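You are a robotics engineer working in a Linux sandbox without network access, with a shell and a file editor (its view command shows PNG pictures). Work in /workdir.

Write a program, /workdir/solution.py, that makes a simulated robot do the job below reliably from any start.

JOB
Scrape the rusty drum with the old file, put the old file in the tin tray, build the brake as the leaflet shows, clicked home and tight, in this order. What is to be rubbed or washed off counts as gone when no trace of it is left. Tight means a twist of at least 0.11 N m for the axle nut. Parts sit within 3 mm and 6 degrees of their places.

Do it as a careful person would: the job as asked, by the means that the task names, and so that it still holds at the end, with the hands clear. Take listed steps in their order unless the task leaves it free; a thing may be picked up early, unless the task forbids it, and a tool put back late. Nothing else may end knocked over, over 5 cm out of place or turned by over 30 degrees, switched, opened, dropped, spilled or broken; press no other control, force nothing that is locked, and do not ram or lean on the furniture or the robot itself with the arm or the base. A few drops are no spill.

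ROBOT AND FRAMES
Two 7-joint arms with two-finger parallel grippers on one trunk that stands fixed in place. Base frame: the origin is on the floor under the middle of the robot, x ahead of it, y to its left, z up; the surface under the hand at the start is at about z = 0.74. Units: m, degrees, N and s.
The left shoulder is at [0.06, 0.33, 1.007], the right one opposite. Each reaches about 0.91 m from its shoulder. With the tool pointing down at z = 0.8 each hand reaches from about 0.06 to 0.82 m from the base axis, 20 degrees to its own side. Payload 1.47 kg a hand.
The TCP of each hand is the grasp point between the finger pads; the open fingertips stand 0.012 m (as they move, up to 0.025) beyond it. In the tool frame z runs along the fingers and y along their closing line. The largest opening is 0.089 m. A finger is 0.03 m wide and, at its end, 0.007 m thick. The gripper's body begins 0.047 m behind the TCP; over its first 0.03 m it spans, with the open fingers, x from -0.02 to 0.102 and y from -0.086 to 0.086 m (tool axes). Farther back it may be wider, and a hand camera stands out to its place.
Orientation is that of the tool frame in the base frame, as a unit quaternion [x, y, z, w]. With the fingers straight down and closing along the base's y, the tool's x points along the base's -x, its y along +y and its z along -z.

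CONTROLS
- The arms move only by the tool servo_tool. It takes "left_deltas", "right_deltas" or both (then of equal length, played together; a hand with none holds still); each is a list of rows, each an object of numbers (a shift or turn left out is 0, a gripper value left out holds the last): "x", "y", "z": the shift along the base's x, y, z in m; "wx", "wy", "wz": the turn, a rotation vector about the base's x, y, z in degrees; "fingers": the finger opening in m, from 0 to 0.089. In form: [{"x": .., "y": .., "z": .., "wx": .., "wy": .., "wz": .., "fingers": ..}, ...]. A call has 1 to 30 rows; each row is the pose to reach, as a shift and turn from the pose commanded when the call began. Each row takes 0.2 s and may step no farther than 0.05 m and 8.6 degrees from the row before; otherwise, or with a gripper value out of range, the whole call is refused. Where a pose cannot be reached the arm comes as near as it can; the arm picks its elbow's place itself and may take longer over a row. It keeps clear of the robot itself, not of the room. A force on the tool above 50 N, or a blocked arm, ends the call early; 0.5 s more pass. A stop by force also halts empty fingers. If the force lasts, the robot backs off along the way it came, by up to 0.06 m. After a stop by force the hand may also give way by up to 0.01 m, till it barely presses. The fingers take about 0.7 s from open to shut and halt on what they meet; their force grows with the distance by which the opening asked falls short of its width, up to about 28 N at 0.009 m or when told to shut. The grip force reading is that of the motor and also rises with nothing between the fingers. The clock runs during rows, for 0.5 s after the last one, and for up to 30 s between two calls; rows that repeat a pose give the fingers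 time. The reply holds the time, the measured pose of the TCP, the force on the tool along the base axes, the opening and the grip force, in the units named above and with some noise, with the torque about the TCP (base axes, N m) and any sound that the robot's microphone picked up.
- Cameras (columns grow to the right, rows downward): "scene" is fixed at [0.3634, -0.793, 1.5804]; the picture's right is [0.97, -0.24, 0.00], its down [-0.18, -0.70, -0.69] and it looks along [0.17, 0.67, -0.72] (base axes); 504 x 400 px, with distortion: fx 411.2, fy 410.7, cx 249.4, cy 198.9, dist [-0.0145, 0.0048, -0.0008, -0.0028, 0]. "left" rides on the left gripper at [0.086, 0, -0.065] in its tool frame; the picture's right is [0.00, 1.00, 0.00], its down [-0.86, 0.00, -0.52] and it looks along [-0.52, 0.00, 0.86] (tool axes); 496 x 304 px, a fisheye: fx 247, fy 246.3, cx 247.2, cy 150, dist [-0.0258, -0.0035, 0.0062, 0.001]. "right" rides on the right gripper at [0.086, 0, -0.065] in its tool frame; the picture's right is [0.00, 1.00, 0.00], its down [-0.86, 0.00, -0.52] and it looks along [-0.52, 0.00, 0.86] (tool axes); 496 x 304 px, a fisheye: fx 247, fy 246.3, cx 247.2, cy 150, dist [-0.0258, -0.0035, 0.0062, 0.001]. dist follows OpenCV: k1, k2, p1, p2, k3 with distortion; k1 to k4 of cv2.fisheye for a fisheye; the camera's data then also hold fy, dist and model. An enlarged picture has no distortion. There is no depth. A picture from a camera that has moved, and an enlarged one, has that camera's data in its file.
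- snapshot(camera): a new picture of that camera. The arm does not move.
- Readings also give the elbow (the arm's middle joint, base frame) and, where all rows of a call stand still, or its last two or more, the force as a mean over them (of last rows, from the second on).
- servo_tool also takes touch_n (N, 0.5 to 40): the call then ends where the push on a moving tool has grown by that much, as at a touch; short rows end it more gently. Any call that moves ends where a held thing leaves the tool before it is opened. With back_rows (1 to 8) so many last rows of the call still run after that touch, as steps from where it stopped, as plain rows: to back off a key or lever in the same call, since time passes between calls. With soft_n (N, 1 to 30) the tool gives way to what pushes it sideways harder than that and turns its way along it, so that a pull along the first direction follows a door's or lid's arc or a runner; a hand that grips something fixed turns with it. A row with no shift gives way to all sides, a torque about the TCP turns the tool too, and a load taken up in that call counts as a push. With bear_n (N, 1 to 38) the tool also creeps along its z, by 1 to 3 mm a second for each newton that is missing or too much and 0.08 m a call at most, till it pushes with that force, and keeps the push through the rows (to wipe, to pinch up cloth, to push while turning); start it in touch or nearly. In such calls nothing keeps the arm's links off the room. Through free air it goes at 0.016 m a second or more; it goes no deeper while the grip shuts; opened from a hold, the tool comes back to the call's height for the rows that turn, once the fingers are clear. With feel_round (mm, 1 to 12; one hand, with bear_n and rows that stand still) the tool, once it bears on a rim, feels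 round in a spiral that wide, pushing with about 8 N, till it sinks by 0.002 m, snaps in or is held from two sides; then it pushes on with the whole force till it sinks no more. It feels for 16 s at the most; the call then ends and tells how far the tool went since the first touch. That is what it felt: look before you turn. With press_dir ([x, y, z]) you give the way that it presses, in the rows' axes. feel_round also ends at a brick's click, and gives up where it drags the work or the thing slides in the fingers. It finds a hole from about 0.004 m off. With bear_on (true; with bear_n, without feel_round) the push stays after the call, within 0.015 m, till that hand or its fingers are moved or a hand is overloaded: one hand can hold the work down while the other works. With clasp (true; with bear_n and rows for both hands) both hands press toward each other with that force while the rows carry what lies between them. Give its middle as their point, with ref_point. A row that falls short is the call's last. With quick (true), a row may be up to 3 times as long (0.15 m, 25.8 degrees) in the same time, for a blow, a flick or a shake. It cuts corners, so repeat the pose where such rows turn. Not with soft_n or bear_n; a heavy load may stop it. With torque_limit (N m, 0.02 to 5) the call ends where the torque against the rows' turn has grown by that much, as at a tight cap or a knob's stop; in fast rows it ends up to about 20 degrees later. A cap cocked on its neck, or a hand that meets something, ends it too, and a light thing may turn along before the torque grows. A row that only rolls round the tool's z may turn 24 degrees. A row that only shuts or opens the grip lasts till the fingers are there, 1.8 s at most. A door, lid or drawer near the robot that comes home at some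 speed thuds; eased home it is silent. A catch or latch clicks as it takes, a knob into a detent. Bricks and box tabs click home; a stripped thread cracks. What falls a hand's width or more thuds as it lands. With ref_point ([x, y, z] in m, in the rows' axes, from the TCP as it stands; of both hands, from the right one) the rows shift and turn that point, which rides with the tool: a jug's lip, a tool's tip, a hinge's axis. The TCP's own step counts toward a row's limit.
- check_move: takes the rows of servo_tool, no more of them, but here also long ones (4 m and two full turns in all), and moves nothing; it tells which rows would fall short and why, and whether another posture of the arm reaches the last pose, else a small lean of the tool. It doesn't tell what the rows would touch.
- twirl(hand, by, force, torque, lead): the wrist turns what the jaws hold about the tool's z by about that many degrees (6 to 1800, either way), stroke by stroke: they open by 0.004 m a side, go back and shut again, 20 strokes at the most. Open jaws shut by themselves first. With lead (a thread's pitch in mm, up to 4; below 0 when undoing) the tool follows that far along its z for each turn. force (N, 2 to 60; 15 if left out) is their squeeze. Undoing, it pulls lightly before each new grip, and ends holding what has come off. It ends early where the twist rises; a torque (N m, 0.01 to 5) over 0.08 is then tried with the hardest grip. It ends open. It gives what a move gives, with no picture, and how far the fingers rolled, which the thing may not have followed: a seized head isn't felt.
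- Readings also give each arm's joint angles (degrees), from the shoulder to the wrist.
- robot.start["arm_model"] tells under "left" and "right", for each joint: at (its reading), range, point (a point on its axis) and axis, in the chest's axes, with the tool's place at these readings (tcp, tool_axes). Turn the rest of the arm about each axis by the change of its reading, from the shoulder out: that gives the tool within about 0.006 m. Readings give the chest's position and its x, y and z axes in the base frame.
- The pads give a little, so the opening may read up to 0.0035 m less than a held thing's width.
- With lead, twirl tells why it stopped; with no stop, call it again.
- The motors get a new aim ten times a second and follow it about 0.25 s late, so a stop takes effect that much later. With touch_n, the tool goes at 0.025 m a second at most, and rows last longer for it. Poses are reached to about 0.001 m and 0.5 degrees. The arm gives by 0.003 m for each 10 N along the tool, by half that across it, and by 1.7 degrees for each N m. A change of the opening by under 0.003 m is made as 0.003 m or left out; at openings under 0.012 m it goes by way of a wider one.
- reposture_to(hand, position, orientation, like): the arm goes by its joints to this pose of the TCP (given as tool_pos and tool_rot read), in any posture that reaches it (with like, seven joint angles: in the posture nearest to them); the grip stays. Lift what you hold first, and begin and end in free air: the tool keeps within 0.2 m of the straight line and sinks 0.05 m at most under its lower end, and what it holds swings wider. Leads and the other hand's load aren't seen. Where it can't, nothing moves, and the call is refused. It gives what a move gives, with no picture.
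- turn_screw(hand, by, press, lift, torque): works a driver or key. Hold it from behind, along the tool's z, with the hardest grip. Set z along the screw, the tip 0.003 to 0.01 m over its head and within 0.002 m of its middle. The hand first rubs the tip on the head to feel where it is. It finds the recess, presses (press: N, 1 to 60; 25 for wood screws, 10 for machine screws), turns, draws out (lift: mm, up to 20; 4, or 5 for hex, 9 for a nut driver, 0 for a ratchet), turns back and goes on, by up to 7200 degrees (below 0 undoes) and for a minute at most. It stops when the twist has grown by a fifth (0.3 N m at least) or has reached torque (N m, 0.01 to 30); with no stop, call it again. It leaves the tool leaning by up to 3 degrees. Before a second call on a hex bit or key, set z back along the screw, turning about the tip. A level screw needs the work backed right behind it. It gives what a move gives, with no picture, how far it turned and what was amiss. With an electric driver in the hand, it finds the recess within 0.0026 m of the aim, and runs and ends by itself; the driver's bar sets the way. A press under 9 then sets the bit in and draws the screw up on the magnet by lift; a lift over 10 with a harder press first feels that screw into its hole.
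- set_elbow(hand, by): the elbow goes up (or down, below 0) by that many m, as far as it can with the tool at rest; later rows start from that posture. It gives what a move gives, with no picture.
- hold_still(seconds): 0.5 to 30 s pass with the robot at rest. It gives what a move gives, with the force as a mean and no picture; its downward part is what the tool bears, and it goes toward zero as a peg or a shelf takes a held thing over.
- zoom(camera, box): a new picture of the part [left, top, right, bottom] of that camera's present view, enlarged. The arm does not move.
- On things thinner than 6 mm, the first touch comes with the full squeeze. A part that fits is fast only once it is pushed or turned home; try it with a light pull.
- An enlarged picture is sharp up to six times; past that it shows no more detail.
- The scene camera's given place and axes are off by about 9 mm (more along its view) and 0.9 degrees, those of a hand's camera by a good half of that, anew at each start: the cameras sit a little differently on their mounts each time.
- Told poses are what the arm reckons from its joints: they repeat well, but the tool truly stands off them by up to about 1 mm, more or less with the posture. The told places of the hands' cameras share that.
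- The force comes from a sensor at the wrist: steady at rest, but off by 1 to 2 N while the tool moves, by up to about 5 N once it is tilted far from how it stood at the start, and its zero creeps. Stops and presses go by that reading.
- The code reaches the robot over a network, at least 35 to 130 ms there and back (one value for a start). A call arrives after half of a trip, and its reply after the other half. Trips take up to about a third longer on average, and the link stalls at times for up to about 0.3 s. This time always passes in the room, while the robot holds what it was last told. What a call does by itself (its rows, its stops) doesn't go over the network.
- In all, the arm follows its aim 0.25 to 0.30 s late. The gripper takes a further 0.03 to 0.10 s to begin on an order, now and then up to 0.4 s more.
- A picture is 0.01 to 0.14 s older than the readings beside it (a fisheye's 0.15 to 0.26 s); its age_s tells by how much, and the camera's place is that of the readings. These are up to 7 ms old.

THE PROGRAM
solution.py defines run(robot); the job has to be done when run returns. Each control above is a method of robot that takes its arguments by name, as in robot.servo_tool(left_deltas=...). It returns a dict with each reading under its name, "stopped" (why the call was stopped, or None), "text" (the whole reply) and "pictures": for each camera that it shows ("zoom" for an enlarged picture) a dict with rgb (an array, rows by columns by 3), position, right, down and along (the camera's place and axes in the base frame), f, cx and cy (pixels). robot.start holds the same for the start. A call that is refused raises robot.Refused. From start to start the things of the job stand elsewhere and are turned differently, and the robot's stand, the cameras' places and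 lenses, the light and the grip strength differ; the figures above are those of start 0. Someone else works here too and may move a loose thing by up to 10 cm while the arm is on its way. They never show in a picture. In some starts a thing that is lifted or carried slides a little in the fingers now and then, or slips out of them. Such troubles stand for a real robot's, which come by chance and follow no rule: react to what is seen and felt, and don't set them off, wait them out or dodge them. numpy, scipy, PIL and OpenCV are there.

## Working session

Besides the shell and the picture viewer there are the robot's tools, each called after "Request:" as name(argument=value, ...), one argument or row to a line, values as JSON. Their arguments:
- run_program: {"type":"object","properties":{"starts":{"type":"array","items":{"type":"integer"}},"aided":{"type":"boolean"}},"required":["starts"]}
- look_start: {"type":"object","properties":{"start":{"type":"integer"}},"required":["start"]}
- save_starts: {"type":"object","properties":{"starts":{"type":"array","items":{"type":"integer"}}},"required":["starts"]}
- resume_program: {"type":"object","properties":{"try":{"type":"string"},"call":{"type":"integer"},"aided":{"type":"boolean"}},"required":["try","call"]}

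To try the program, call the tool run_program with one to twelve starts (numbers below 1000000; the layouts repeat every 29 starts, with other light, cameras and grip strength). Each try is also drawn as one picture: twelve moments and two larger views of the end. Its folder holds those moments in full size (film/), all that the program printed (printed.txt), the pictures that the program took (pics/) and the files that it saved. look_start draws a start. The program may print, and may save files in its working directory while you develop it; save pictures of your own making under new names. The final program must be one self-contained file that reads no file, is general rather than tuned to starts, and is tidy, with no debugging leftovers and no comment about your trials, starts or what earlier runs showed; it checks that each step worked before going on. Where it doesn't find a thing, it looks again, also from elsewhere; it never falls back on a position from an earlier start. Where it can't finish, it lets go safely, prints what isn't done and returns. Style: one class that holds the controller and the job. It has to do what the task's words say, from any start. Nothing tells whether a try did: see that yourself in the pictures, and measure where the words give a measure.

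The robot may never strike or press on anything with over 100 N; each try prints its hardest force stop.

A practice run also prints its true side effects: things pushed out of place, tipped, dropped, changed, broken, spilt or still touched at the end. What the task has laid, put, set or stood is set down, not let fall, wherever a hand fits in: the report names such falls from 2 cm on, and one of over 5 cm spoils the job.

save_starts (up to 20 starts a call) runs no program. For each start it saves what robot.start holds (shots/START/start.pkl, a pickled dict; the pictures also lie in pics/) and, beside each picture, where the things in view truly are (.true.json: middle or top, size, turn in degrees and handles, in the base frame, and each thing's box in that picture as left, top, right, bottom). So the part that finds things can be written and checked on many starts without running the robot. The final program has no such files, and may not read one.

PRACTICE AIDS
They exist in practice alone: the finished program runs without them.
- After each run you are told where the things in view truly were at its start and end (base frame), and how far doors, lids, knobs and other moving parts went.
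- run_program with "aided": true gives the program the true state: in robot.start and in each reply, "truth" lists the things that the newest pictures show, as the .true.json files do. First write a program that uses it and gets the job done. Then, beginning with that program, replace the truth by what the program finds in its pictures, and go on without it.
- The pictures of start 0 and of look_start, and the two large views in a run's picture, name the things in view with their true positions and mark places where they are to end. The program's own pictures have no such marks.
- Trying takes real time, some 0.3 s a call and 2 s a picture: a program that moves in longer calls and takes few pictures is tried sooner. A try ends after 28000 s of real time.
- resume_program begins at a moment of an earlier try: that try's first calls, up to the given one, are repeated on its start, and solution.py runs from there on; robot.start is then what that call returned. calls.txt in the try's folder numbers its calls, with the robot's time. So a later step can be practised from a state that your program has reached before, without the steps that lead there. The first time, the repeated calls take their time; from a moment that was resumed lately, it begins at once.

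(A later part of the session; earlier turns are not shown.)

```bash
cd /workdir; cat src/00_head.py src/10_geom.py src/20_shapes.py
```

```text
"""Scrape the rusty drum, put the file in the tin tray and build the drum brake.

Lengths are in mm and angles in degrees; a pose is a 4 x 4 matrix.
"""

from functools import cache
from itertools import islice

import cv2
import numpy as np
from scipy.ndimage import median_filter
from scipy.optimize import least_squares
from scipy.spatial import KDTree
from scipy.spatial.transform import Rotation


# ---------------------------------------------------------------- geometry

X, Y, Z = np.eye(3)


def unit(v):
    v = np.asarray(v, float)
    return v / np.maximum(np.linalg.norm(v, axis=-1, keepdims=True), 1e-12)


def norm(v):
    return np.linalg.norm(v, axis=-1)


def compass(degrees):
    """Level unit vectors with these headings."""
    a = np.radians(degrees)
    return np.stack([np.cos(a), np.sin(a), 0 * a], -1)


def heading(v):
    return np.degrees(np.arctan2(v[..., 1], v[..., 0]))


def angle(a, b):
    return np.degrees(np.arccos(np.clip((unit(a) * unit(b)).sum(-1), -1, 1)))


def wrap(degrees, period=360):
    return (degrees + period / 2) % period - period / 2


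def shift(*xyz):
    """Pose (4 x 4, mm) that only shifts."""
    pose = np.eye(4)
    pose[:3, 3] = np.hstack(xyz)
    return pose


def turn(rotvec, about=(0, 0, 0)):
    """Pose that turns by a rotation vector (degrees) about a point."""
    pose = np.eye(4)
    pose[:3, :3] = cv2.Rodrigues(np.radians(np.asarray(rotvec, float)))[0]
    pose[:3, 3] = about - pose[:3, :3] @ about
    return pose


def frame(z, x=X, origin=(0, 0, 0)):
    """Pose with this z axis and its x axis as near to x as it can be."""
    z = unit(z)
    y = np.cross(z, x)
    y = unit(y if norm(y) > 1e-6 else np.cross(z, np.roll(x, 1)))
    pose = shift(origin)
    pose[:3, :3] = np.stack([np.cross(y, z), y, z], 1)
    return pose


def placed(pose, origin):
    """The same orientation at another place."""
    return shift(origin - pose[:3, 3]) @ pose


def inv(pose):
    back = np.eye(4)
    back[:3, :3] = pose[:3, :3].T
    back[:3, 3] = -pose[:3, 3] @ pose[:3, :3]
    return back


def apply(pose, points):
    return np.asarray(points, float) @ pose[:3, :3].T + pose[:3, 3]


def twist(a, b):
    """Rotation vector (degrees, base axes) that takes pose a to pose b."""
    return Rotation.from_matrix(b[:3, :3] @ a[:3, :3].T).as_rotvec(degrees=True)


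def nudged(pose, step):
    """Pose shifted by step[:3] and turned by step[3:], both in its own axes."""
    return pose @ shift(step[:3]) @ turn(step[3:6])


def grid(*axes):
    return np.stack(np.meshgrid(*axes, indexing="ij"), -1).reshape(-1, len(axes)).astype(float)


def spaced(low, high, step):
    return np.linspace(low, high, max(2, int(np.ceil((high - low) / step)) + 1))


def downward(yaw, pitch=0, roll=0):
    """Fingers down, camera toward yaw; pitch tips the fingers toward the camera's side."""
    return turn(yaw * Z) @ turn(-pitch * Y) @ turn((180 + roll) * X)


# ---------------------------------------------------------------- shapes
# A shape is a dict of lists: "solids" (inside tests), "edges" (point, tangent),
# "walls" (round faces, whose outline depends on the eye) and "skin" (surface points).


def ring(centre, radius, step, span=180):
    count = max(10, int(np.radians(2 * span) * radius / step))
    out = compass((np.arange(count) + 0.5) * 2 * span / count - span)
    return dict(edges=[np.hstack([centre + radius * out, np.cross(Z, out)])])


def line(a, b, step):
    a, b = np.array(a, float), np.array(b, float)
    count = max(1, round(norm(b - a) / step))
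    along = (np.arange(count)[:, None] + 0.5) / count
    return dict(edges=[np.hstack([a + (b - a) * along, np.tile(unit(b - a), (count, 1))])])


def join(*shapes):
    return {key: sum((s.get(key, []) for s in shapes), []) for key in ("solids", "edges", "walls", "skin")}


def moved(pose, shape):
    shape, back = join(shape), inv(pose)
    return dict(
        solids=[lambda p, inside=inside: inside(apply(back, p)) for inside in shape["solids"]],
        edges=[np.hstack([apply(pose, e[:, :3]), e[:, 3:] @ pose[:3, :3].T]) for e in shape["edges"]],
        walls=[(pose @ own, *rest) for own, *rest in shape["walls"]],
        skin=[apply(pose, s) for s in shape["skin"]])


def lathe(profile, step, span=180, creases=None):
    """Solid made by turning a closed (radius, height) profile about z, by span to either side."""
    corners = np.array(profile, float)
    low, cell = corners.min(0) - 0.3, 0.1
    section = np.zeros(((corners.max(0) + 0.4 - low) / cell).astype(int)[::-1], np.uint8)
    cv2.fillPoly(section, [np.round((corners - low) / cell).astype(np.int32)], 1)

    def inside(p):
        col = np.clip((np.hypot(p[..., 0], p[..., 1]) - low[0]) / cell + 0.5, 0, section.shape[1] - 1)
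        row = np.clip((p[..., 2] - low[1]) / cell + 0.5, 0, section.shape[0] - 1)
        hit = section[row.astype(int), col.astype(int)] > 0
        return hit if span == 180 else hit & (np.abs(heading(p)) < span)

    pieces = [dict(solids=[inside])]
    for i, (a, b) in enumerate(zip(corners, np.roll(corners, -1, 0))):
        if a[0] > 0 and (creases is None or i in creases):
            pieces.append(ring(a[1] * Z, a[0], step, span))
        if b[1] - a[1] > step / 2 and a[0] > 0:
            pieces.append(dict(walls=[(np.eye(4), a, b, span, round((b[1] - a[1]) / step + 0.01))]))
        if span < 180:
            pieces += [line(a[0] * out + a[1] * Z, b[0] * out + b[1] * Z, step)
                       for out in compass(np.array([-span, span]))]
        for along in spaced(0, norm(b - a), 3)[:-1]:
            radius, height = a + unit(b - a) * along
            pieces.append(dict(skin=[ring(height * Z, radius, 3, span)["edges"][0][:, :3]]))
    return join(*pieces)


def tube(inner, outer, bottom, top, step, **more):
    return lathe([(inner, bottom), (outer, bottom), (outer, top), (inner, top)], step, **more)


def rod(a, b, radius, step, **more):
    a, b = np.array(a, float), np.array(b, float)
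    return moved(frame(b - a, origin=a), tube(0, radius, 0, norm(b - a), step, **more))


def block(low, high, step):
    low, high = np.array(low, float), np.array(high, float)
    corners = grid(*zip(low, high))
    points = grid(*(spaced(a, b, max(3, step / 2)) for a, b in zip(low, high)))
    return join(dict(solids=[lambda p: ((p > low) & (p < high)).all(-1)],
                     skin=[points[((points == low) | (points == high)).any(1)]]),
                *(line(a, b, step) for a in corners for b in corners
                  if (a != b).sum() == 1 and (b >= a).all()))


def loop(x, y, height, step):
    """The edges of a level rectangle that reaches x and y to either side."""
    corners = np.array([(x, y, height), (-x, y, height), (-x, -y, height), (x, -y, height)])
    edges = [line(a, b, step)["edges"][0] for a, b in zip(corners, np.roll(corners, 1, 0))]
    return dict(edges=edges, skin=[edge[:, :3] for edge in edges])


def blind(shape):
    """The shape as an obstacle only."""
    return dict(solids=shape["solids"], skin=shape["skin"])


def finished(*pieces):
    shape = join(*pieces)
    shape.update(edges=np.vstack([np.zeros((0, 6))] + shape["edges"]), skin=np.vstack(shape["skin"]))
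    middle = shape["skin"].mean(0)
    shape.update(radius=norm(shape["skin"]).max(), middle=middle, size=norm(shape["skin"] - middle).max())
    return shape


def hidden(shape, points, eye):
    """Which points the shape hides from the eye (all in the shape's axes)."""
    far = shape["radius"] + min(norm(points).max(), 2 * shape["radius"])
    reach = np.geomspace(2.5, far + 2, int(24 + far / 5)) - 2
    ray = points[:, None] + unit(eye - points)[:, None] * reach[:, None]
    return np.any([inside(ray).any(1) for inside in shape["solids"]], 0)


def outline(shape, eye):
    """The edge samples (point, tangent) of a shape that show from the eye."""
    edges, lifts = [shape["edges"]], [0 * shape["edges"][:, :3]]
    for pose, a, b, span, count in shape["walls"]:
        own = apply(inv(pose), eye)
        slope = (b[0] - a[0]) / (b[1] - a[1])
        cosine = (a[0] + slope * (own[2] - a[1])) / max(np.hypot(*own[:2]), 1e-6)
        if abs(cosine) > 0.9:
            continue
        for side in wrap(heading(own) + np.degrees(np.arccos(cosine)) * np.array([-1, 1])):
            if abs(side) <= span:
                out = compass(side)
                ends = apply(pose, [a[0] * out + a[1] * Z, b[0] * out + b[1] * Z])
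                edges += line(*ends, norm(ends[1] - ends[0]) / count)["edges"]
                lifts.append(np.tile(0.3 * pose[:3, :3] @ out, (count, 1)))
    edges = np.vstack(edges)
    return edges[~hidden(shape, edges[:, :3] + np.vstack(lifts), eye)]


STUD = 54.5
BOARD = np.array([340.0, 210.0, 12.0])


def make_shapes():
    """The things of the job, in mm, each with z up as it sits in the finished brake."""
    both = (-1, 1)
    hexagon = 10.97 * compass(np.arange(7) * 60.0)
    boot = [(0, 18), (11, 18), (11, 20), (10.3, 22), (7.5, 22.5), (7, 25), (4, 25), (4, 27), (0, 27)]
    drum = join(lathe([(91.5, 0), (95, 0), (97.5, 5), (97.5, 10), (95, 10.5), (95, 42.5), (92, 45.5), (26, 45.5),
                       (26, 41.5), (89.5, 41.5), (89.5, 3)], 6, creases=[0, 1, 5, 6]),
                lathe([(26, 11), (26, 61), (23.5, 61.5), (23.5, 66.2), (22.8, 67), (21.4, 67), (20.2, 66), (20.2, 61),
                       (13.4, 61), (13.4, 21), (20.2, 21), (20.2, 12.5), (22, 11)], 3, creases=[0, 3, 5, 8, 9, 12]))
    stud = join(lathe([(0, 45.5), (4.8, 45.5), (4.8, 72), (4.1, 73), (0, 73)], 2, creases=[3]), ring(41 * Z, 6.5, 2))
    studs = join(*(moved(shift(STUD * out), stud) for out in compass(np.arange(4) * 90.0)))
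    return dict(
        drum=finished(drum, studs), studs=finished(blind(drum), studs),
        bearing=finished(lathe([(8.7, -5), (9.7, -6), (19, -6), (19.95, -5), (19.95, 5), (19, 6), (9.7, 6), (8.7, 5)], 2.5),
                         *(ring(6 * s * Z, r, 2.5) for s in both for r in (12, 17))),
        spacer=finished(lathe([(8.8, -19), (9.8, -20), (12, -20), (12, 20), (9.8, 20), (8.8, 19)], 2)),
        coil=finished(tube(3.8, 6.2, -6.2, 6.2, 1.2)),
        retainer=finished(lathe([(2.5, -3), (3.5, -4), (8, -4), (8, 4), (3.5, 4), (2.5, 3)], 1.2)),
        nut=finished(tube(6.2, 12.7, -6, -3.6, 1.8, creases=[0, 1, 2]), tube(6.2, 9.8, -3.6, 6, 1.8, creases=[3]),
                     *(line(a + z * Z, b + z * Z, 1.8) for a, b in zip(hexagon, hexagon[1:]) for z in (-3.6, 6)),
                     *(line(a - 3.6 * Z, a + 6 * Z, 1.8) for a in hexagon[1:])),
        cap=finished(lathe([(23.5, -18), (25.6, -18), (25.6, 14), (22, 18), (0, 18), (0, 15), (23.5, 13)], 3,
                           creases=[0, 1, 2, 3])),
        cylinder=finished(rod(-18 * Y, 18 * Y, 11, 2), block((-10, -13, -16), (10, 13, -8.5), 2),
                          *(moved(frame(s * Y), lathe(boot, 2, creases=[7])) for s in both)),
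        spring=finished(rod(-35 * Y, 35 * Y, 4.6, 3, creases=[]),
                        *(rod((0, 38 * s, -4), (0, 55.9 * s, -4), 0.9, 1.5, creases=[]) for s in both),
                        *(rod((0, 55 * s, -4), (0, 55 * s, -13.7), 0.9, 1, creases=[]) for s in both)),
        shoe=finished(tube(83, 85, 0, 30, 5, span=61), tube(85, 89, 0, 30, 5, span=52, creases=[1, 2]),
                      tube(57, 83, 13.2, 16.8, 5, span=61, creases=[0, 3]),
                      *(ring((x, y * s, 16.8), r, 1.5) for s in both for x, y, r in ((55, 40, 2.6), (40, 55, 3.5))),
                      ring((69, 0, 16.8), 2.6, 1.5)),
        plate=finished(lathe([(0, -4), (101.9, -4), (101.9, 7), (99.3, 7), (99.3, 0), (0, 0)], 9, creases=[1, 2, 3, 4]),
                       lathe([(0, 0), (16, 0), (16, 12), (8.4, 12), (8.4, 73.5), (5.9, 76.2), (5.9, 93), (5, 94),
                              (0, 94)], 2.5, creases=[1, 2, 5, 7]),
                       *(moved(shift(x, y * s, 0), lathe([(0, 0), (r, 0), (r, top - 0.6 * r), (0.43 * r, top), (0, top)],
                                                         2.5, creases=[3]))
                         for s in both for x, y, r, top in ((0, 69, 2, 37), (-55, 40, 3, 27))),
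                       blind(block((53, -16, 0), (79, 16, 3.5), 3)), blind(block((-77, -77, -59), (77, 77, -40), 9))),
        board=finished(loop(*BOARD[:2] / 2, BOARD[2], 3),
                       *(blind(block((x - 4, y - 10, 12), (x + 4, y + 10, 22), 3))
                         for x, y in grid((-135, -85), (-5, 45)))),
        block=finished(block((-30, -15, 0), (30, 15, 10), 4)),
        leaflet=finished(moved(turn(30 * Y), block((0, -210, 0), (1, 210, 297), 12)),
                         blind(block((50, -210, 0), (210, 210, 80), 24))),
        file=finished(moved(frame(X, Y), lathe([(0, -125), (7, -125), (12, -118), (12, -51), (9, -33), (8, -33), (8, -21),
                                                (0, -21)], 3, creases=[1, 5, 6])),
                      block((-5, -10, -2), (125, 10, 2), 5), blind(block((-21, -6, -2), (-5, 6, 2), 5))),
        tray=finished(loop(149, 44.5, 19, 6), loop(146.5, 42, 19, 6),
                      *(blind(block((x, y, 0), (x + 2 + 296 * long, y + 89 - 87 * long, 20), 6))
                        for x, y, long in ((-149, -44.5, 0), (147, -44.5, 0), (-149, -44.5, 1), (-149, 42.5, 1)))),
    )
```

```bash
cd /workdir; cat src/30_vision.py
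```

```text
# ---------------------------------------------------------------- pictures
# A view is a dict: "rgb", "pose" (of the camera: x right, y down, z along), "f" and "c" (pixels).

FREE, LEVEL, STANDING = (3, 3, 3, 10, 10, 10), (3, 3, 3, 1e-3, 1e-3, 10), (3, 3, 1e-3, 1e-3, 1e-3, 10)
CELL = 2
MOUNT_SPREAD = np.array([4, 4, 6, 0.6, 0.6, 0.6, 20, 20, 10, 0.2, 0.2, 10])


def project(view, points):
    q = (points - view["pose"][:3, 3]) @ view["pose"][:3, :3]
    return q[..., :2] / np.maximum(q[..., 2:], 1) * view["f"] + view["c"]


def sample(image, pixels):
    """Bilinear look-up at any array of pixel places; zero outside the image."""
    flat = np.asarray(pixels, np.float32).reshape(-1, 2)
    padded = np.zeros((-(-len(flat) // 2048) * 2048, 2), np.float32)
    padded[:len(flat)] = flat
    values = cv2.remap(image, padded.reshape(-1, 2048, 2), None, cv2.INTER_LINEAR)
    return values.reshape(len(padded), -1)[:len(flat)].reshape(*np.shape(pixels)[:-1], -1)


def traced(view, edges):
    """Pixel places and pixel normals of edge samples."""
    pixels = project(view, edges[..., :3])
    tangent = unit(project(view, edges[..., :3] + 0.1 * edges[..., 3:]) - pixels)
    return pixels, tangent[..., ::-1] * [1, -1]


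def carried(pose, edges):
    return np.hstack([apply(pose, edges[:, :3]), edges[:, 3:] @ pose[:3, :3].T])


def nearest_edges(view, edges, reach):
    """For each edge sample the best picture edge within reach pixels: place, normal, weight."""
    if "root" not in view:
        view["root"] = np.sqrt(view["rgb"].astype(np.float32) + 4)
    pixels, normal = traced(view, edges)
    across = np.arange(-np.ceil(reach) - 1.5, np.ceil(reach) + 1.6, 0.5)
    spots = pixels[:, None] + normal[:, None] * across[:, None]
    aside = normal[:, None, ::-1] * [1.5, -1.5]
    profile = sum(sample(view["root"], spots + k * aside) for k in (-1, 0, 1)) / 3
    slope, across = norm(profile[:, 4:] - profile[:, :-4]), across[3:-3]
    before, here, after = slope[:, :-2], slope[:, 1:-1], slope[:, 2:]
    peaks = (here >= before) * (here >= after) * here
    best = np.arange(len(edges)), np.argmax(np.sqrt(peaks) * np.exp(-0.6 * (across / reach) ** 2), 1)
    bend = np.minimum(before[best] - 2 * here[best] + after[best], -1e-6)
    offset = across[best[1]] + 0.25 * np.clip((before[best] - after[best]) / bend, -1, 1)
    within = ((pixels > reach + 4) & (pixels < np.array(view["rgb"].shape[1::-1]) - reach - 4)).all(1)
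    return pixels + normal * offset[:, None], normal, within * np.clip(peaks[best] / 0.8, 0, 1)


def settle(model, guess, spread, reaches):
    """Least-squares fit of numbers to picture edges.

    model(numbers) gives (view, edges) pairs; spread tells how far from zero each number may be.
    """
    numbers, spread = np.array(guess, float), np.array(spread, float)
    for reach in reaches:
        pairs = model(numbers)
        scale = [view["f"] / norm(edges[:, :3].mean(0) - view["pose"][:3, 3]) for view, edges in pairs]
        spans = [max(1.5, reach * s) for s in scale]
        found = [nearest_edges(view, edges, span) for (view, edges), span in zip(pairs, spans)]

        def misses(pairs):
            return np.concatenate([((project(view, edges[:, :3]) - pixels) * normal).sum(1)
                                   for (view, edges), (pixels, normal, _) in zip(pairs, found)])

        miss = misses(pairs)
        slopes = np.stack([(misses(model(numbers + 1e-3 * e)) - miss) / 1e-3 for e in np.eye(len(numbers))], 1)
        trust = np.concatenate([weight for _, _, weight in found])
        width = 0.35 * np.repeat(spans, [len(edges) for _, edges in pairs])
        step = np.zeros(len(numbers))
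        for _ in range(5):
            weighted = slopes.T * (trust / (1 + ((miss + slopes @ step) / width) ** 2) ** 2 / width ** 2 / 8)
            step = -np.linalg.solve(weighted @ slopes + np.diag(spread ** -2),
                                    weighted @ miss + numbers / spread ** 2)
        numbers += step
    return numbers


def in_sight(view, points):
    """Which points lie in the picture, clear of the fingers and of what screens them."""
    eye, pixels = view["pose"][:3, 3], project(view, points)
    seen = ((pixels > 3) & (pixels < np.array(view["rgb"].shape[1::-1]) - 4)).all(1)
    own = apply(inv(view["tool"]), eye)
    along = (view["fingers"] - own) / (apply(inv(view["tool"]), points[seen]) - own + 1e-9)[:, None, None]
    seen[seen] = ~(along.min(2).max(-1) < np.minimum(along.max(2).min(-1), 1)).any(1)
    for shape, pose in view.get("screens", []):
        if seen.any():
            seen[seen] = ~hidden(shape, apply(inv(pose), points[seen]), apply(inv(pose), eye))
    return seen


def showing(shape, pose, view):
    """The shape's edge samples (in its own axes) that the view can show."""
    edges = outline(shape, apply(inv(pose), view["pose"][:3, 3]))
    return edges[in_sight(view, apply(pose, edges[:, :3]))]


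def support(view, edges):
    """For each edge sample, from 0 to 1, how well the view bears it out."""
    near = max(0.8, 0.3 * view["f"] / norm(edges[:, :3].mean(0) - view["pose"][:3, 3]))
    pixels, _, weight = nearest_edges(view, edges, 2 * near)
    return weight * np.exp(-0.5 * (norm(pixels - project(view, edges[:, :3])) / near) ** 2)


def fit(shape, pose, views, spread=FREE, play=0.6, reaches=((1.6, 1.0), (0.6, 0.35, 0.2))):
    """The pose near the given one at which the shape's edges lie on those of the views, and their support.

    Each view may be off sideways by about play.
    """
    def model(numbers):
        own = nudged(pose, numbers)
        return [(view, carried(shift(view["pose"][:3, :2] @ off) @ own, edges))
                for view, off, edges in zip(views, numbers[6:].reshape(-1, 2), shown) if len(edges) > 5]

    numbers, aside = np.zeros(6), grid(*[np.linspace(-4, 4, 13) * play] * 2)
    for view in views:
        axes = view["pose"][:3, :2]
        numbers = np.r_[numbers, (search(shape, [pose], aside @ axes.T, [view], 0.8, 1)[0] - pose)[:3, 3] @ axes]
    for group in reaches:
        shown = [showing(shape, nudged(pose, numbers), view) for view in views]
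        if not model(numbers):
            return pose, np.zeros(1)
        numbers = settle(model, numbers, np.r_[spread, [play] * 2 * len(views)], group)
    return nudged(pose, numbers), np.concatenate([support(*pair) for pair in model(numbers)])


def edge_field(view, depth, slack):
    """How well an edge of each of eight directions is borne out within slack mm: a small view with that as picture."""
    scale = min(1, 2.2 * depth / (slack * view["f"]))
    key = "field", round(np.log(scale) * 4)
    if key not in view:
        root = cv2.resize(np.sqrt(view["rgb"].astype(np.float32) + 4), None, None, scale, scale, cv2.INTER_AREA)
        root = cv2.GaussianBlur(root, (0, 0), 0.7)
        dx, dy = cv2.Sobel(root, -1, 1, 0) / 8, cv2.Sobel(root, -1, 0, 1) / 8
        slopes = np.stack([norm(dx * c + dy * s) for c, s, _ in compass(np.arange(8) * 22.5)], -1)
        clear = np.maximum(slopes - np.roll(slopes, 4, -1), 0).astype(np.float32)
        clear = cv2.dilate(clear / (clear + 0.22), np.ones((3, 3)))
        field = cv2.GaussianBlur(clear, (0, 0), 0.8) - 0.5 * cv2.GaussianBlur(clear, (0, 0), 7) - 0.22
        view[key] = dict(view, rgb=np.pad(field, ((1, 1), (1, 1), (0, 0)), constant_values=-0.1),
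                         f=view["f"] * scale, c=(view["c"] + 0.5) * scale + 0.5)
    return view[key]


def search(shape, poses, shifts, views, slack, count, shown=None):
    """The poses, each with its best shift, whose edges agree best with the views."""
    found = []
    for pose in poses:
        total = np.zeros(len(shifts))
        for view in views:
            edges = carried(pose, outline(shape, apply(inv(pose), view["pose"][:3, 3])) if shown is None else shown)
            small = edge_field(view, norm((pose - view["pose"])[:3, 3]), slack)
            way = np.round(heading(traced(small, edges)[1]) / 22.5).astype(int) % 8
            col, row = np.moveaxis(project(small, edges[:, :3] + shifts[:, None]) + 0.5, -1, 0).astype(int)
            rows, cols, _ = small["rgb"].shape
            total += small["rgb"][np.clip(row, 0, rows - 1), np.clip(col, 0, cols - 1), way].sum(1)
        found.append((total.max(), shift(shifts[total.argmax()]) @ pose))
    return [pose for _, pose in sorted(found, key=lambda option: -option[0])[:count]]


def pinhole(lens, tool):
    """A hand's fisheye picture as a view."""
    inner = np.array([[lens["f"], 0, lens["cx"]], [0, lens["fy"], lens["cy"]], [0, 0, 1]])
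    outer = np.array([[260.0, 0, 400], [0, 260, 220], [0, 0, 1]])
    maps = cv2.fisheye.initUndistortRectifyMap(inner, np.array(lens["dist"], float), np.eye(3), outer, (800, 440), cv2.CV_32FC1)
    return dict(rgb=cv2.remap(lens["rgb"], *maps, cv2.INTER_LINEAR), pose=tool @ MOUNT, f=outer[0, 0], c=outer[:2, 2],
                tool=tool, fingers=hand_boxes(WIDE)[:8])


def hand_eye(shape, pose, views, mount):
    """The camera's true mount, the shape's pose and its support, from one hand's views of it from several sides."""
    marks = shape["edges"][::4, :3]

    def posed(numbers):
        return [dict(view, pose=view["tool"] @ nudged(mount, numbers)) for view in views], nudged(pose, numbers[6:])

    def misses(numbers):
        looks, own = posed(numbers)
        off = [apply(inv(view["pose"]) @ own, marks) - points for view, points in zip(looks, seen)]
        return np.r_[np.ravel(off), numbers / MOUNT_SPREAD]

    def model(numbers):
        looks, own = posed(numbers)
        return [(view, carried(own, edges)) for view, edges in zip(looks, shown)]

    numbers = np.zeros(12)
    for span in (30, 12, 6):
        (looks, own), seen = posed(numbers), []
        for view in looks:
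            steps = np.linspace(-span, span, 25)
            near = search(shape, [own], grid(steps, steps, 0.6 * steps[::4]), [view], 1 + span / 8, 1)[0]
            near = search(shape, [near @ turn(a * Z) for a in steps], grid(*[(-1, 0, 1)] * 3), [view], 1.5, 1)[0]
            seen.append(apply(inv(view["pose"]) @ fit(shape, near, [view], (5, 5, 5, 1, 1, 2), 0.01)[0], marks))
        numbers = least_squares(misses, numbers, loss="soft_l1", f_scale=0.3).x
    looks, own = posed(numbers)
    shown = [showing(shape, own, view) for view in looks]
    numbers = settle(model, numbers, MOUNT_SPREAD, (1.0, 0.7, 0.5, 0.35))
    return nudged(mount, numbers), nudged(pose, numbers[6:]), np.mean([support(*pair).mean() for pair in model(numbers)])


def attitudes(kind):
    """A coarse set of the ways in which a thing can lie, and how far apart they are in slope, roll and yaw."""
    if kind in ("cylinder", "spring", "shoe", "file"):
        yaws, steps, slopes, rolls = dict(
            cylinder=(180, (25, 36, 18), (0, 25, -25), range(0, 360, 36)),
            spring=(180, (8, 60, 6), (0, 8, -8), (0, 90, 180, 270)),
            shoe=(360, (8, 14, 8), (0, 8, -8), (0, 14, -14, 90, -90)),
            file=(360, (30, 4, 4), (0,), (0, 4, -4)))[kind]
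        angles = grid(np.arange(0, yaws, steps[2]), slopes, rolls)
    else:
        steps, tilts = (20, 20, 50), range(0, 181 if kind in ("cap", "nut") else 91, 18)
        angles = [(yaw, 0, tilt) for tilt in tilts
                  for yaw in np.linspace(0, 360, 1 + int(19 * np.sin(np.radians(tilt))), endpoint=False)]
    return [turn(yaw * Z) @ turn(slope * X) @ turn(roll * Y) @ turn(spin * Z) for yaw, slope, roll in angles
            for spin in ((0, 30) if kind == "nut" else (0,))], np.array(steps)


def sharpen(shape, poses, steps, views, slack):
    """The best of some coarse poses, made exact, and its support; steps tells how far off their turn may be."""
    middle, free = shape["middle"], np.any(steps[:2])
    for share in (0.4, 0.15):
        slack = max(0.8, 0.6 * slack)
        spins, near = np.unique(grid(*[(-share, 0, share)] * 3) * steps, axis=0), np.arange(-2, 3) * slack
        poses = [search(shape, [pose @ turn(spin, middle) for spin in spins], grid(near, near, near if free else [0]),
                        views, slack, 1)[0] for pose in poses]
    pose, shares = max((fit(shape, pose, views, FREE if free else STANDING) for pose in poses),
                       key=lambda found: (found[1] - 0.4).sum())
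    if free and abs(pose[2, 2]) > 0.8:
        level = frame(pose[2, 2] * Z, pose[:3, 0], apply(pose, middle)) @ shift(-middle)
        level, borne = fit(shape, level, views, LEVEL)
        if borne.mean() > shares.mean() - 0.07:
            return level, borne.mean()
    return pose, shares.mean()


def recognise(kind, shape, centre, views, span=8, like=None):
    """The pose and support of a thing whose middle is within span of the centre, and whose turn is like this."""
    poses, steps = attitudes(kind)
    if like is not None:
        poses = [pose for pose in poses if angle(pose[:3, 1], like[:3, 1]) < 17 or kind not in ("shoe", "file")]
    slack = np.clip(shape["radius"] / 11, 1.3, 4)
    reach = spaced(-span, span, 1.3 * slack)
    poses = [found for side in (-1, 0, 1) for found in search(
        shape, [placed(pose, centre) @ shift(-shape["middle"]) for pose in poses if round(0.7 * pose[2, 2]) == side],
        grid(reach, reach, reach[1:-1]), views, slack, 3 - abs(side))]
    return sharpen(shape, poses, steps, views, slack)


def locate(shape, pose, views, spans, swing):
    """The pose and support of a big thing that stands level, within these spans (x, y) and swing of this pose."""
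    slack = np.clip(max(spans) / 15, 2, 6)
    yaws, places = np.unique(spaced(-swing, swing, 0.6 * slack)), grid(*(spaced(-s, s, slack) for s in spans), [0])
    return sharpen(shape, search(shape, [pose @ turn(yaw * Z) for yaw in yaws], places, views, slack, 3),
                   np.array([0, 0, 0.7 * slack * bool(swing)]), views, slack)


def tints(view):
    """Redness, yellowness and brightness of each pixel (as logarithms) against its wide surroundings."""
    if "tints" not in view:
        red, green, blue = np.moveaxis(np.log(cv2.GaussianBlur(view["rgb"].astype(np.float32), (0, 0), 0.8) + 6), -1, 0)
        tint = np.dstack([red - green, (red + green) / 2 - blue, green])
        usual = median_filter(cv2.resize(tint, (62, 62), interpolation=cv2.INTER_AREA), (17, 17, 1), mode="reflect")
        view["tints"] = tint - cv2.resize(usual, tint.shape[1::-1])
    return view["tints"]


def ramp(values, low, high):
    return np.clip((values - low) / (high - low), 0, 1)


def stamp(pixels, size, radius):
    """A mask of this size with a dot at each of the pixel places."""
    mask = np.zeros(np.add(size, 2), np.uint8)
    col, row = np.clip(np.round(pixels) + 1, 0, np.add(size[::-1], 1)).astype(int).T
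    mask[row, col] = 1
    return cv2.dilate(mask[1:-1, 1:-1], cv2.getStructuringElement(cv2.MORPH_ELLIPSE, (2 * radius + 1,) * 2))


def colour_map(spots, views, screens):
    """How much each spot looks, from all sides, like something odd, green, red, dark or grey."""
    total, count = 0, 0
    for view in views:
        pixels, (red, yellow, bright) = project(view, spots), np.moveaxis(tints(view), -1, 0)
        looks = np.dstack([ramp(norm(np.dstack([red / 0.06, yellow / 0.12, np.minimum(bright, 0) / 0.45])), 0.7, 1.7),
                           ramp(-red, 0.2, 0.4), ramp(red, 0.1, 0.3), ramp(-bright, 0.35, 0.8), ramp(-yellow, 0.1, 0.25)])
        covered = sample(stamp(project(view, screens), red.shape, 5), pixels)
        seen = in_sight(view, spots)[:, None] & (covered == 0)
        total, count = total + seen * np.hstack([sample(looks[..., :4], pixels), sample(looks[..., 4], pixels)]), count + seen
    return dict(zip(("odd", "green", "red", "dark", "grey"), (total / (count + 0.3)).T))


def best_footprint(kind, shape, field):
    """Where on a map with cells of CELL mm the thing's footprint fits best: score, cell and turn."""
    poses = [pose for pose in attitudes(kind)[0] if abs(pose[2, 1]) < 0.01 and pose[2, 2] > -0.4
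             and (pose[2, 2] > 0.9999) != (kind == "cylinder")]
    half, best = int(shape["radius"] / CELL) + 8, (-np.inf, None, None)
    for pose in poses:
        cells = apply(pose, shape["skin"] - shape["middle"])[:, 1::-1] / CELL + half
        inner = cv2.erode(stamp(cells, (2 * half + 1,) * 2, 1), np.ones((2, 2)))
        outer = stamp(cells, inner.shape, 5) - stamp(cells, inner.shape, 2)
        score = cv2.filter2D(field, -1, inner / inner.sum() - 0.7 * outer / outer.sum(), borderType=cv2.BORDER_CONSTANT)
        if score.max() > best[0]:
            best = score.max(), score.argmax(), pose
    return best


def rust_left(shape, pose, views):
    """The azimuths at which the drum's floor is redder than bare iron."""
    return np.zeros(0)
```

```bash
cd /workdir; cat src/40_hand.py
```

```text
# ---------------------------------------------------------------- hand and arm

MOUNT = frame((-0.5171, 0, 0.856), Y, (86.2, 0, -65.1))
WIDE = 89


def fingertip(opening):
    """How far the fingertips stand beyond the TCP."""
    return np.sqrt(55 ** 2 - (opening / 2 - 9) ** 2) - 30


@cache
def hand_boxes(opening):
    """The hand as boxes (low and high corner, tool axes); all but the fingers have a margin."""
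    half, tip = opening / 2, fingertip(opening)
    side = [(-15, half, tip - 12, 15, half + 7, tip),
            (-15, half, tip - 44, 15, half + 12.5, tip - 12),
            (-16, half, tip - 56, 16, half + 25, tip - 37),
            (-17, half, -95, 17, 52 + 0.8 * half, tip - 52)]
    middle = [(-22, -52, -80, 22, 52, -46.5), (-39, -54, -170, 39, 54, -68), (-62, -35, -150, 0, 35, -78),
              (68, -24, -102, 114, 24, -58), (0, -18, -150, 114, 18, -85), (-55, -55, -300, 55, 55, -150)]
    mirrored = [(x0, -y1, z0, x1, -y0, z1) for x0, y0, z0, x1, y1, z1 in side]
    return np.array(side + mirrored + middle, float).reshape(-1, 2, 3)


def corners_of(boxes):
    return boxes[:, grid((0, 1), (0, 1), (0, 1)).astype(int), np.arange(3)].reshape(-1, 3)


def box_distance(boxes, points, limit=30):
    """Least distance from points to boxes, along a box axis (below 0 inside), at most limit."""
    points = np.ascontiguousarray(points.T, np.float32)
    near = (points > boxes[:, 0].min(0)[:, None] - limit) & (points < boxes[:, 1].max(0)[:, None] + limit)
    points = points[:, near[0] & near[1] & near[2]]
    middle, half = boxes.mean(1).T.astype(np.float32), (boxes[:, 1] - boxes[:, 0]).T.astype(np.float32) / 2
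    out = np.abs(points[:, None] - middle[..., None]) - half[..., None]
    return float(out.max(0).min(initial=limit))


@cache
def hand_frame(opening):
    """Points on the edges of the hand's boxes."""
    return np.vstack([line(a, b, 3 + abs(a[2]) / 20)["edges"][0][:, :3] for box in hand_boxes(opening)
                      for a in corners_of(box[None]) for b in corners_of(box[None])
                      if (a != b).sum() == 1 and (b >= a).all()])


def hands_apart(one, one_opening, other, other_opening):
    """Free distance between two hands."""
    return min(box_distance(hand_boxes(one_opening), apply(inv(one) @ other, hand_frame(other_opening)), 12),
               box_distance(hand_boxes(other_opening), apply(inv(other) @ one, hand_frame(one_opening)), 12))


def drawn_back(tool, distance):
    return tool @ shift(-distance * Z)


def make_arm(model, chest):
    axes, points = unit(model["axis"]) @ chest[:3, :3].T, apply(chest, 1000 * np.array(model["point"]))
    twists = np.zeros((7, 4, 4))
    twists[:, :3, :3] = np.cross(axes[:, None], -np.eye(3))
    twists[:, :3, 3] = np.cross(points, axes)
    tool = chest @ frame(model["tool_axes"][2], model["tool_axes"][0], 1000 * np.array(model["tcp"]))
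    return dict(at=np.array(model["at"]), range=np.array(model["range"]), axes=axes, points=points,
                twists=twists, squares=twists @ twists, tool=tool, shoulder=points[1])


def forward(arm, joints):
    """The tool's pose and each joint's axis and place at these joint angles."""
    t = np.radians(joints - arm["at"])[:, None, None]
    links = np.eye(4) + np.sin(t) * arm["twists"] + (1 - np.cos(t)) * arm["squares"]
    for i in range(1, 7):
        links[i] = links[i - 1] @ links[i]
    axes = np.einsum("ijk,ik->ij", links[:, :3, :3], arm["axes"])
    points = np.einsum("ijk,ik->ij", links[:, :3, :3], arm["points"]) + links[:, :3, 3]
    return links[6] @ arm["tool"], axes, points


def wrist_turn(arm, tools):
    """How far the camera's side is turned from pointing away from the shoulder."""
    x, z = tools[..., :3, 0], tools[..., :3, 2]
    level = x + x[..., 2:] / np.maximum(1 - z[..., 2:], 1e-6) * (z - Z)
    return wrap(heading(level) - heading(tools[..., :3, 3] - 247 * z - arm["shoulder"]))


def strain(arm, tools):
    """A quick measure of how awkward poses are for the arm; infinite out of its reach."""
    z = tools[..., :3, 2]
    wrist = tools[..., :3, 3] - 247 * z - arm["shoulder"]
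    stretch = norm(wrist - 76 * unit(wrist - z * (wrist * z).sum(-1, keepdims=True)))
    lean = angle(z, -Z)
    cost = (lean / 40) ** 2 + (np.maximum(stretch - 605, 0) / 30) ** 2 + (np.maximum(280 - stretch, 0) / 60) ** 2
    cost += (wrist_turn(arm, tools) / 170) ** 4
    return np.where((stretch < 644) & (stretch > 170) & (lean < 100), cost, np.inf)


def posture(arm, tool, margin=10):
    """Joint angles with the elbow up that reach the pose, well within their ranges, or None."""
    if not np.isfinite(strain(arm, tool)):
        return None
    facing = heading(tool[:3, 3] - 247 * tool[:3, 2] - arm["shoulder"])
    joints = np.array([np.sign(arm["axes"][0, 2]) * facing, 15, 0, 85, 0, 70,
                       np.sign(arm["axes"][6, 2]) * wrist_turn(arm, tool)])
    for i in range(28):
        now, axes, points = forward(arm, joints)
        miss = np.r_[(tool[:3, 3] - now[:3, 3]) / 300, cv2.Rodrigues(tool[:3, :3] @ now[:3, :3].T)[0][:, 0]]
        if i > 12 and norm(miss) < 1e-3:
            joints[6] = wrap(joints[6])
            inside = (joints > arm["range"][:, 0] + margin) & (joints < arm["range"][:, 1] - margin)
            return joints if inside.all() else None
        slopes = np.vstack([np.cross(axes, now[:3, 3] - points).T / 300, axes.T])
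        back = slopes.T @ np.linalg.inv(slopes @ slopes.T + 5e-4 * np.eye(6))
        relax = -0.5 * np.radians(joints) * [0, 0, 1, 0, 1, 0, 0] * (i < 10)
        step = np.degrees(back @ (miss - slopes @ relax) + relax)
        joints = joints + step * min(1, 25 / (np.abs(step).max() + 1e-9))
    return None


def between(a, b, step=45, swing=8):
    """Poses on the straight way from a to b, the last being b."""
    way, spin = b[:3, 3] - a[:3, 3], twist(a, b)
    count = max(1, int(np.ceil(max(norm(way) / step, norm(spin) / swing))))
    return [placed(turn(spin * k) @ a, a[:3, 3] + way * k) for k in np.arange(1, count + 1) / count]


def lifted(pose, height):
    return shift(height * Z) @ pose


# ---------------------------------------------------------------- grasps

LONG = ("shoe", "spring", "file")


def symmetries(kind):
    """The turns that leave a part looking the same."""
    step = dict(nut=60, cylinder=180, spring=180, shoe=360, file=360).get(kind, 15)
    flips = (0,) if kind in ("nut", "cap", "cylinder", "spring") else (0, 180)
    return np.array([turn(flip * X, 15 * Z * (kind == "shoe")) @ turn(spin * Z)
                     for flip in flips for spin in range(0, 360, step)])


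def pinches(kind):
    """Where a part can be pinched: frame (y along the closing line), width, pad contact (x, z) and its worth."""
    down = downward(0)

    def upright(low, high):
        return grid([0], spaced(low, high, 0.7))

    if kind == "shoe":
        return [(turn(a * Z) @ shift(85.4, 0, 23.5) @ downward(side), 7.3, grid(spaced(-13, 13, 2), spaced(-6, 6, 1)))
                for a in range(-45, 46, 15) for side in (90, -90)]
    if kind == "spring":
        return [(turn(a * Y) @ shift(0, y, 0) @ downward(90), 9.6, grid(spaced(-35, 35, 2) - y, (-1, 0, 1)))
                for a in (0, 90, 180, 270) for y in (0, -10, 10, -20, 20, -30, 30)]
    if kind == "file":
        return [(shift(x, 0, 0) @ downward(side), width, grid(spaced(*ends, 2) - x, (-1.5, 0, 1.5)) * [np.cos(np.radians(side)), 1])
                for places, width, ends in (((12, 27, 42, 60), 20, (-5, 125)), ((-67, -90), 24, (-118, -51)))
                for x in places for side in (0, 180)]
    if kind == "cylinder":
        return [(down, 54, grid(spaced(-2.5, 2.5, 1), spaced(-2.5, 2.5, 1)))]
    width, contact = dict(bearing=(40, upright(-5, 5)), spacer=(24, upright(-20, 20)), coil=(13.3, upright(-6.5, 6.5)),
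                          retainer=(16, upright(-4, 4)), cap=(51.5, upright(-14, 18)),
                          nut=(19, grid(spaced(-5, 5, 1), spaced(-6, 3.4, 0.7))))[kind]
    return [(down, width, contact)]


def make_grasps(kind, shape):
    """Tool poses in the part's axes that hold it well, with their costs, and its width in the fingers."""
    tools, costs = [], []
    reach, slack = dict(spacer=20, cap=18).get(kind, 6), dict(shoe=5).get(kind, 1.6)
    for base, width, contact in pinches(kind):
        tip = fingertip(width)
        contact = np.c_[contact[:, 0], 0 * contact[:, 0], contact[:, 1]]
        pitches = np.arange(-180, 180, 10) if kind in ("cylinder", "nut", "cap") else \
            np.arange(-50, 51, 10) if kind in LONG else np.arange(-90, 91, 10)
        offsets = (0, -5, 5, -10, 10) if kind not in LONG else (0,)
        for pitch, aside, depth in grid(pitches, offsets, spaced(-reach / 2, reach + 4, reach / 4)):
            tool = turn(pitch * Y) @ shift(aside, 0, depth - tip)
            x, _, z = apply(inv(tool), contact).T
            under = (np.abs(x) < 14.3) & (z < tip - 0.7) & (z > tip - 40)
            share = under.mean() * max(1, np.ptp(contact[:, 0]) / 30)
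            if share < 0.33:
                continue
            part = apply(inv(base @ tool), shape["skin"])
            if min(box_distance(hand_boxes(width + spare), part - deeper * Z, 1)
                   for spare, deeper in ((slack, 0), (9, 1.5))) < 0.1:
                continue
            tools.append(base @ tool)
            off_centre = norm(base[:2, 3] - shape["skin"][:, :2].mean(0))
            costs.append(-np.log(min(share, 1)) + (aside / 14) ** 2 + 1 / (2 + tip - z[under].mean())
                         + (off_centre / 45) ** 2)
    return dict(tool=np.array(tools), width=width, cost=np.array(costs), spins=symmetries(kind))


def opened(width, spare=9):
    """An opening that leaves a part of this width free."""
    return min(max(width + spare, 13), WIDE)


def file_grip(slant):
    """The tool's pose on the file's handle, with the file slanting this much from the fingers toward the camera."""
    return shift(-50.3, 0, 0) @ downward(0, 90 - slant) @ shift(8, 0, -16.5)


def stud_grip(out, way, side):
    """The tool's pose, pointing this way, on the drum's stud that lies toward out; side is the camera's, along z."""
    tool = drawn_back(frame(way, side * Z, STUD * out), fingertip(9) - 10)
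    return lifted(tool, 48.5 - apply(tool, corners_of(hand_boxes(9)[:1]))[:, 2].min())


def roll_over():
    """The drum's pose at each degree as it is tipped over toward x, from open side up to studs up.

    Early on it is drawn back as well, so that it stays within reach of both arms.
    """
    rim, poses = np.array([(60, 0, 73), (92, 0, 46), (95, 0, 43), (97.5, 0, 10), (97.5, 0, 5), (95, 0, 0)]), [OPEN_UP]
    for _ in range(180):
        points = apply(poses[-1], rim)
        poses.append(turn(Y, points[apply(turn(Y / 2), points)[:, 2].argmin()]) @ poses[-1])
    return np.array([shift(-np.interp(tilt, (6, 38), (0, 75)) * X) @ pose for tilt, pose in enumerate(poses)])


def strokes(azimuth, yaw, rounds):
    """Way of the file's end over a sector of the drum's floor, clear of hub and wall, when the file leans toward yaw."""
    way = []
    for share, count in zip(np.linspace(0, 1, 4), (5, 5, 6, 7)):
        out = compass(azimuth + np.linspace(-29, 29, count))
        lean = out @ compass(yaw)
        reach = 10 * np.sqrt(1 - lean ** 2) + 2 * np.abs(lean)
        inner, outer = 28.5 + reach + 8 * np.maximum(-lean, 0), 86.5 - reach - 11 * np.maximum(lean, 0)
        arc = out * (inner + share * (outer - inner))[:, None]
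        way += [arc[0]] + [*arc[1:], *arc[-2::-1]] * rounds
    return np.array(way)


FILE_END, SECTORS = 125 * X, np.arange(8) * 45 + 22.5
OPEN_UP = shift(73 * Z) @ turn(180 * X)
OTHER = dict(left="right", right="left")
HEADROOM, MARGIN = 58, 26

# ---------------------------------------------------------------- the job

# What lies about: how many of each, and the colour by which it is told from the bench.
STOCK = dict(file=(1, "odd"), shoe=(2, "odd"), spring=(2, "red"), bearing=(2, "odd"), cap=(1, "grey"),
             cylinder=(1, "odd"), spacer=(1, "dark"), coil=(2, "green"), nut=(1, "odd"), retainer=(2, "odd"))

# The leaflet's steps: the part, its pose on the backing plate and the height from which it is brought down.
STEPS = [("cylinder", shift(66, 0, 16.3), 10),
         ("shoe", turn(90 * Z), 30), ("shoe", turn(-90 * Z), 30),
         ("spring", shift(40, 0, 21), 13), ("spring", shift(-40, 0, 21), 13),
         ("coil", shift(0, 69, 23.5), 25), ("coil", shift(0, -69, 23.5), 25),
         ("retainer", shift(0, 69, 35.3), 10), ("retainer", shift(0, -69, 35.3), 10),
         ("bearing", shift(0, 0, 18), 86), ("spacer", shift(0, 0, 44), 74),
         ("drum", shift(0, 0, 3), 0),
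         ("bearing", shift(0, 0, 70), 34), ("nut", shift(0, 0, 82), 22), ("cap", shift(0, 0, 82), 34)]

# Parts that snap home, with the opening of the fingertips that push them.
UNSURE = ("spring", "bearing", "cap")
SNAPS = dict(cylinder=0, spring=0, retainer=0, bearing=22, cap=0)

# The bench in the axes of the plate, which is bolted to it: its top, and the places that are looked over.
BENCH = np.array([(-284, -640), (400, 742)])
TILES = [(-130, 130), (-130, 450), (160, 470), (160, 200), (50, -280), (-170, -250)]
```

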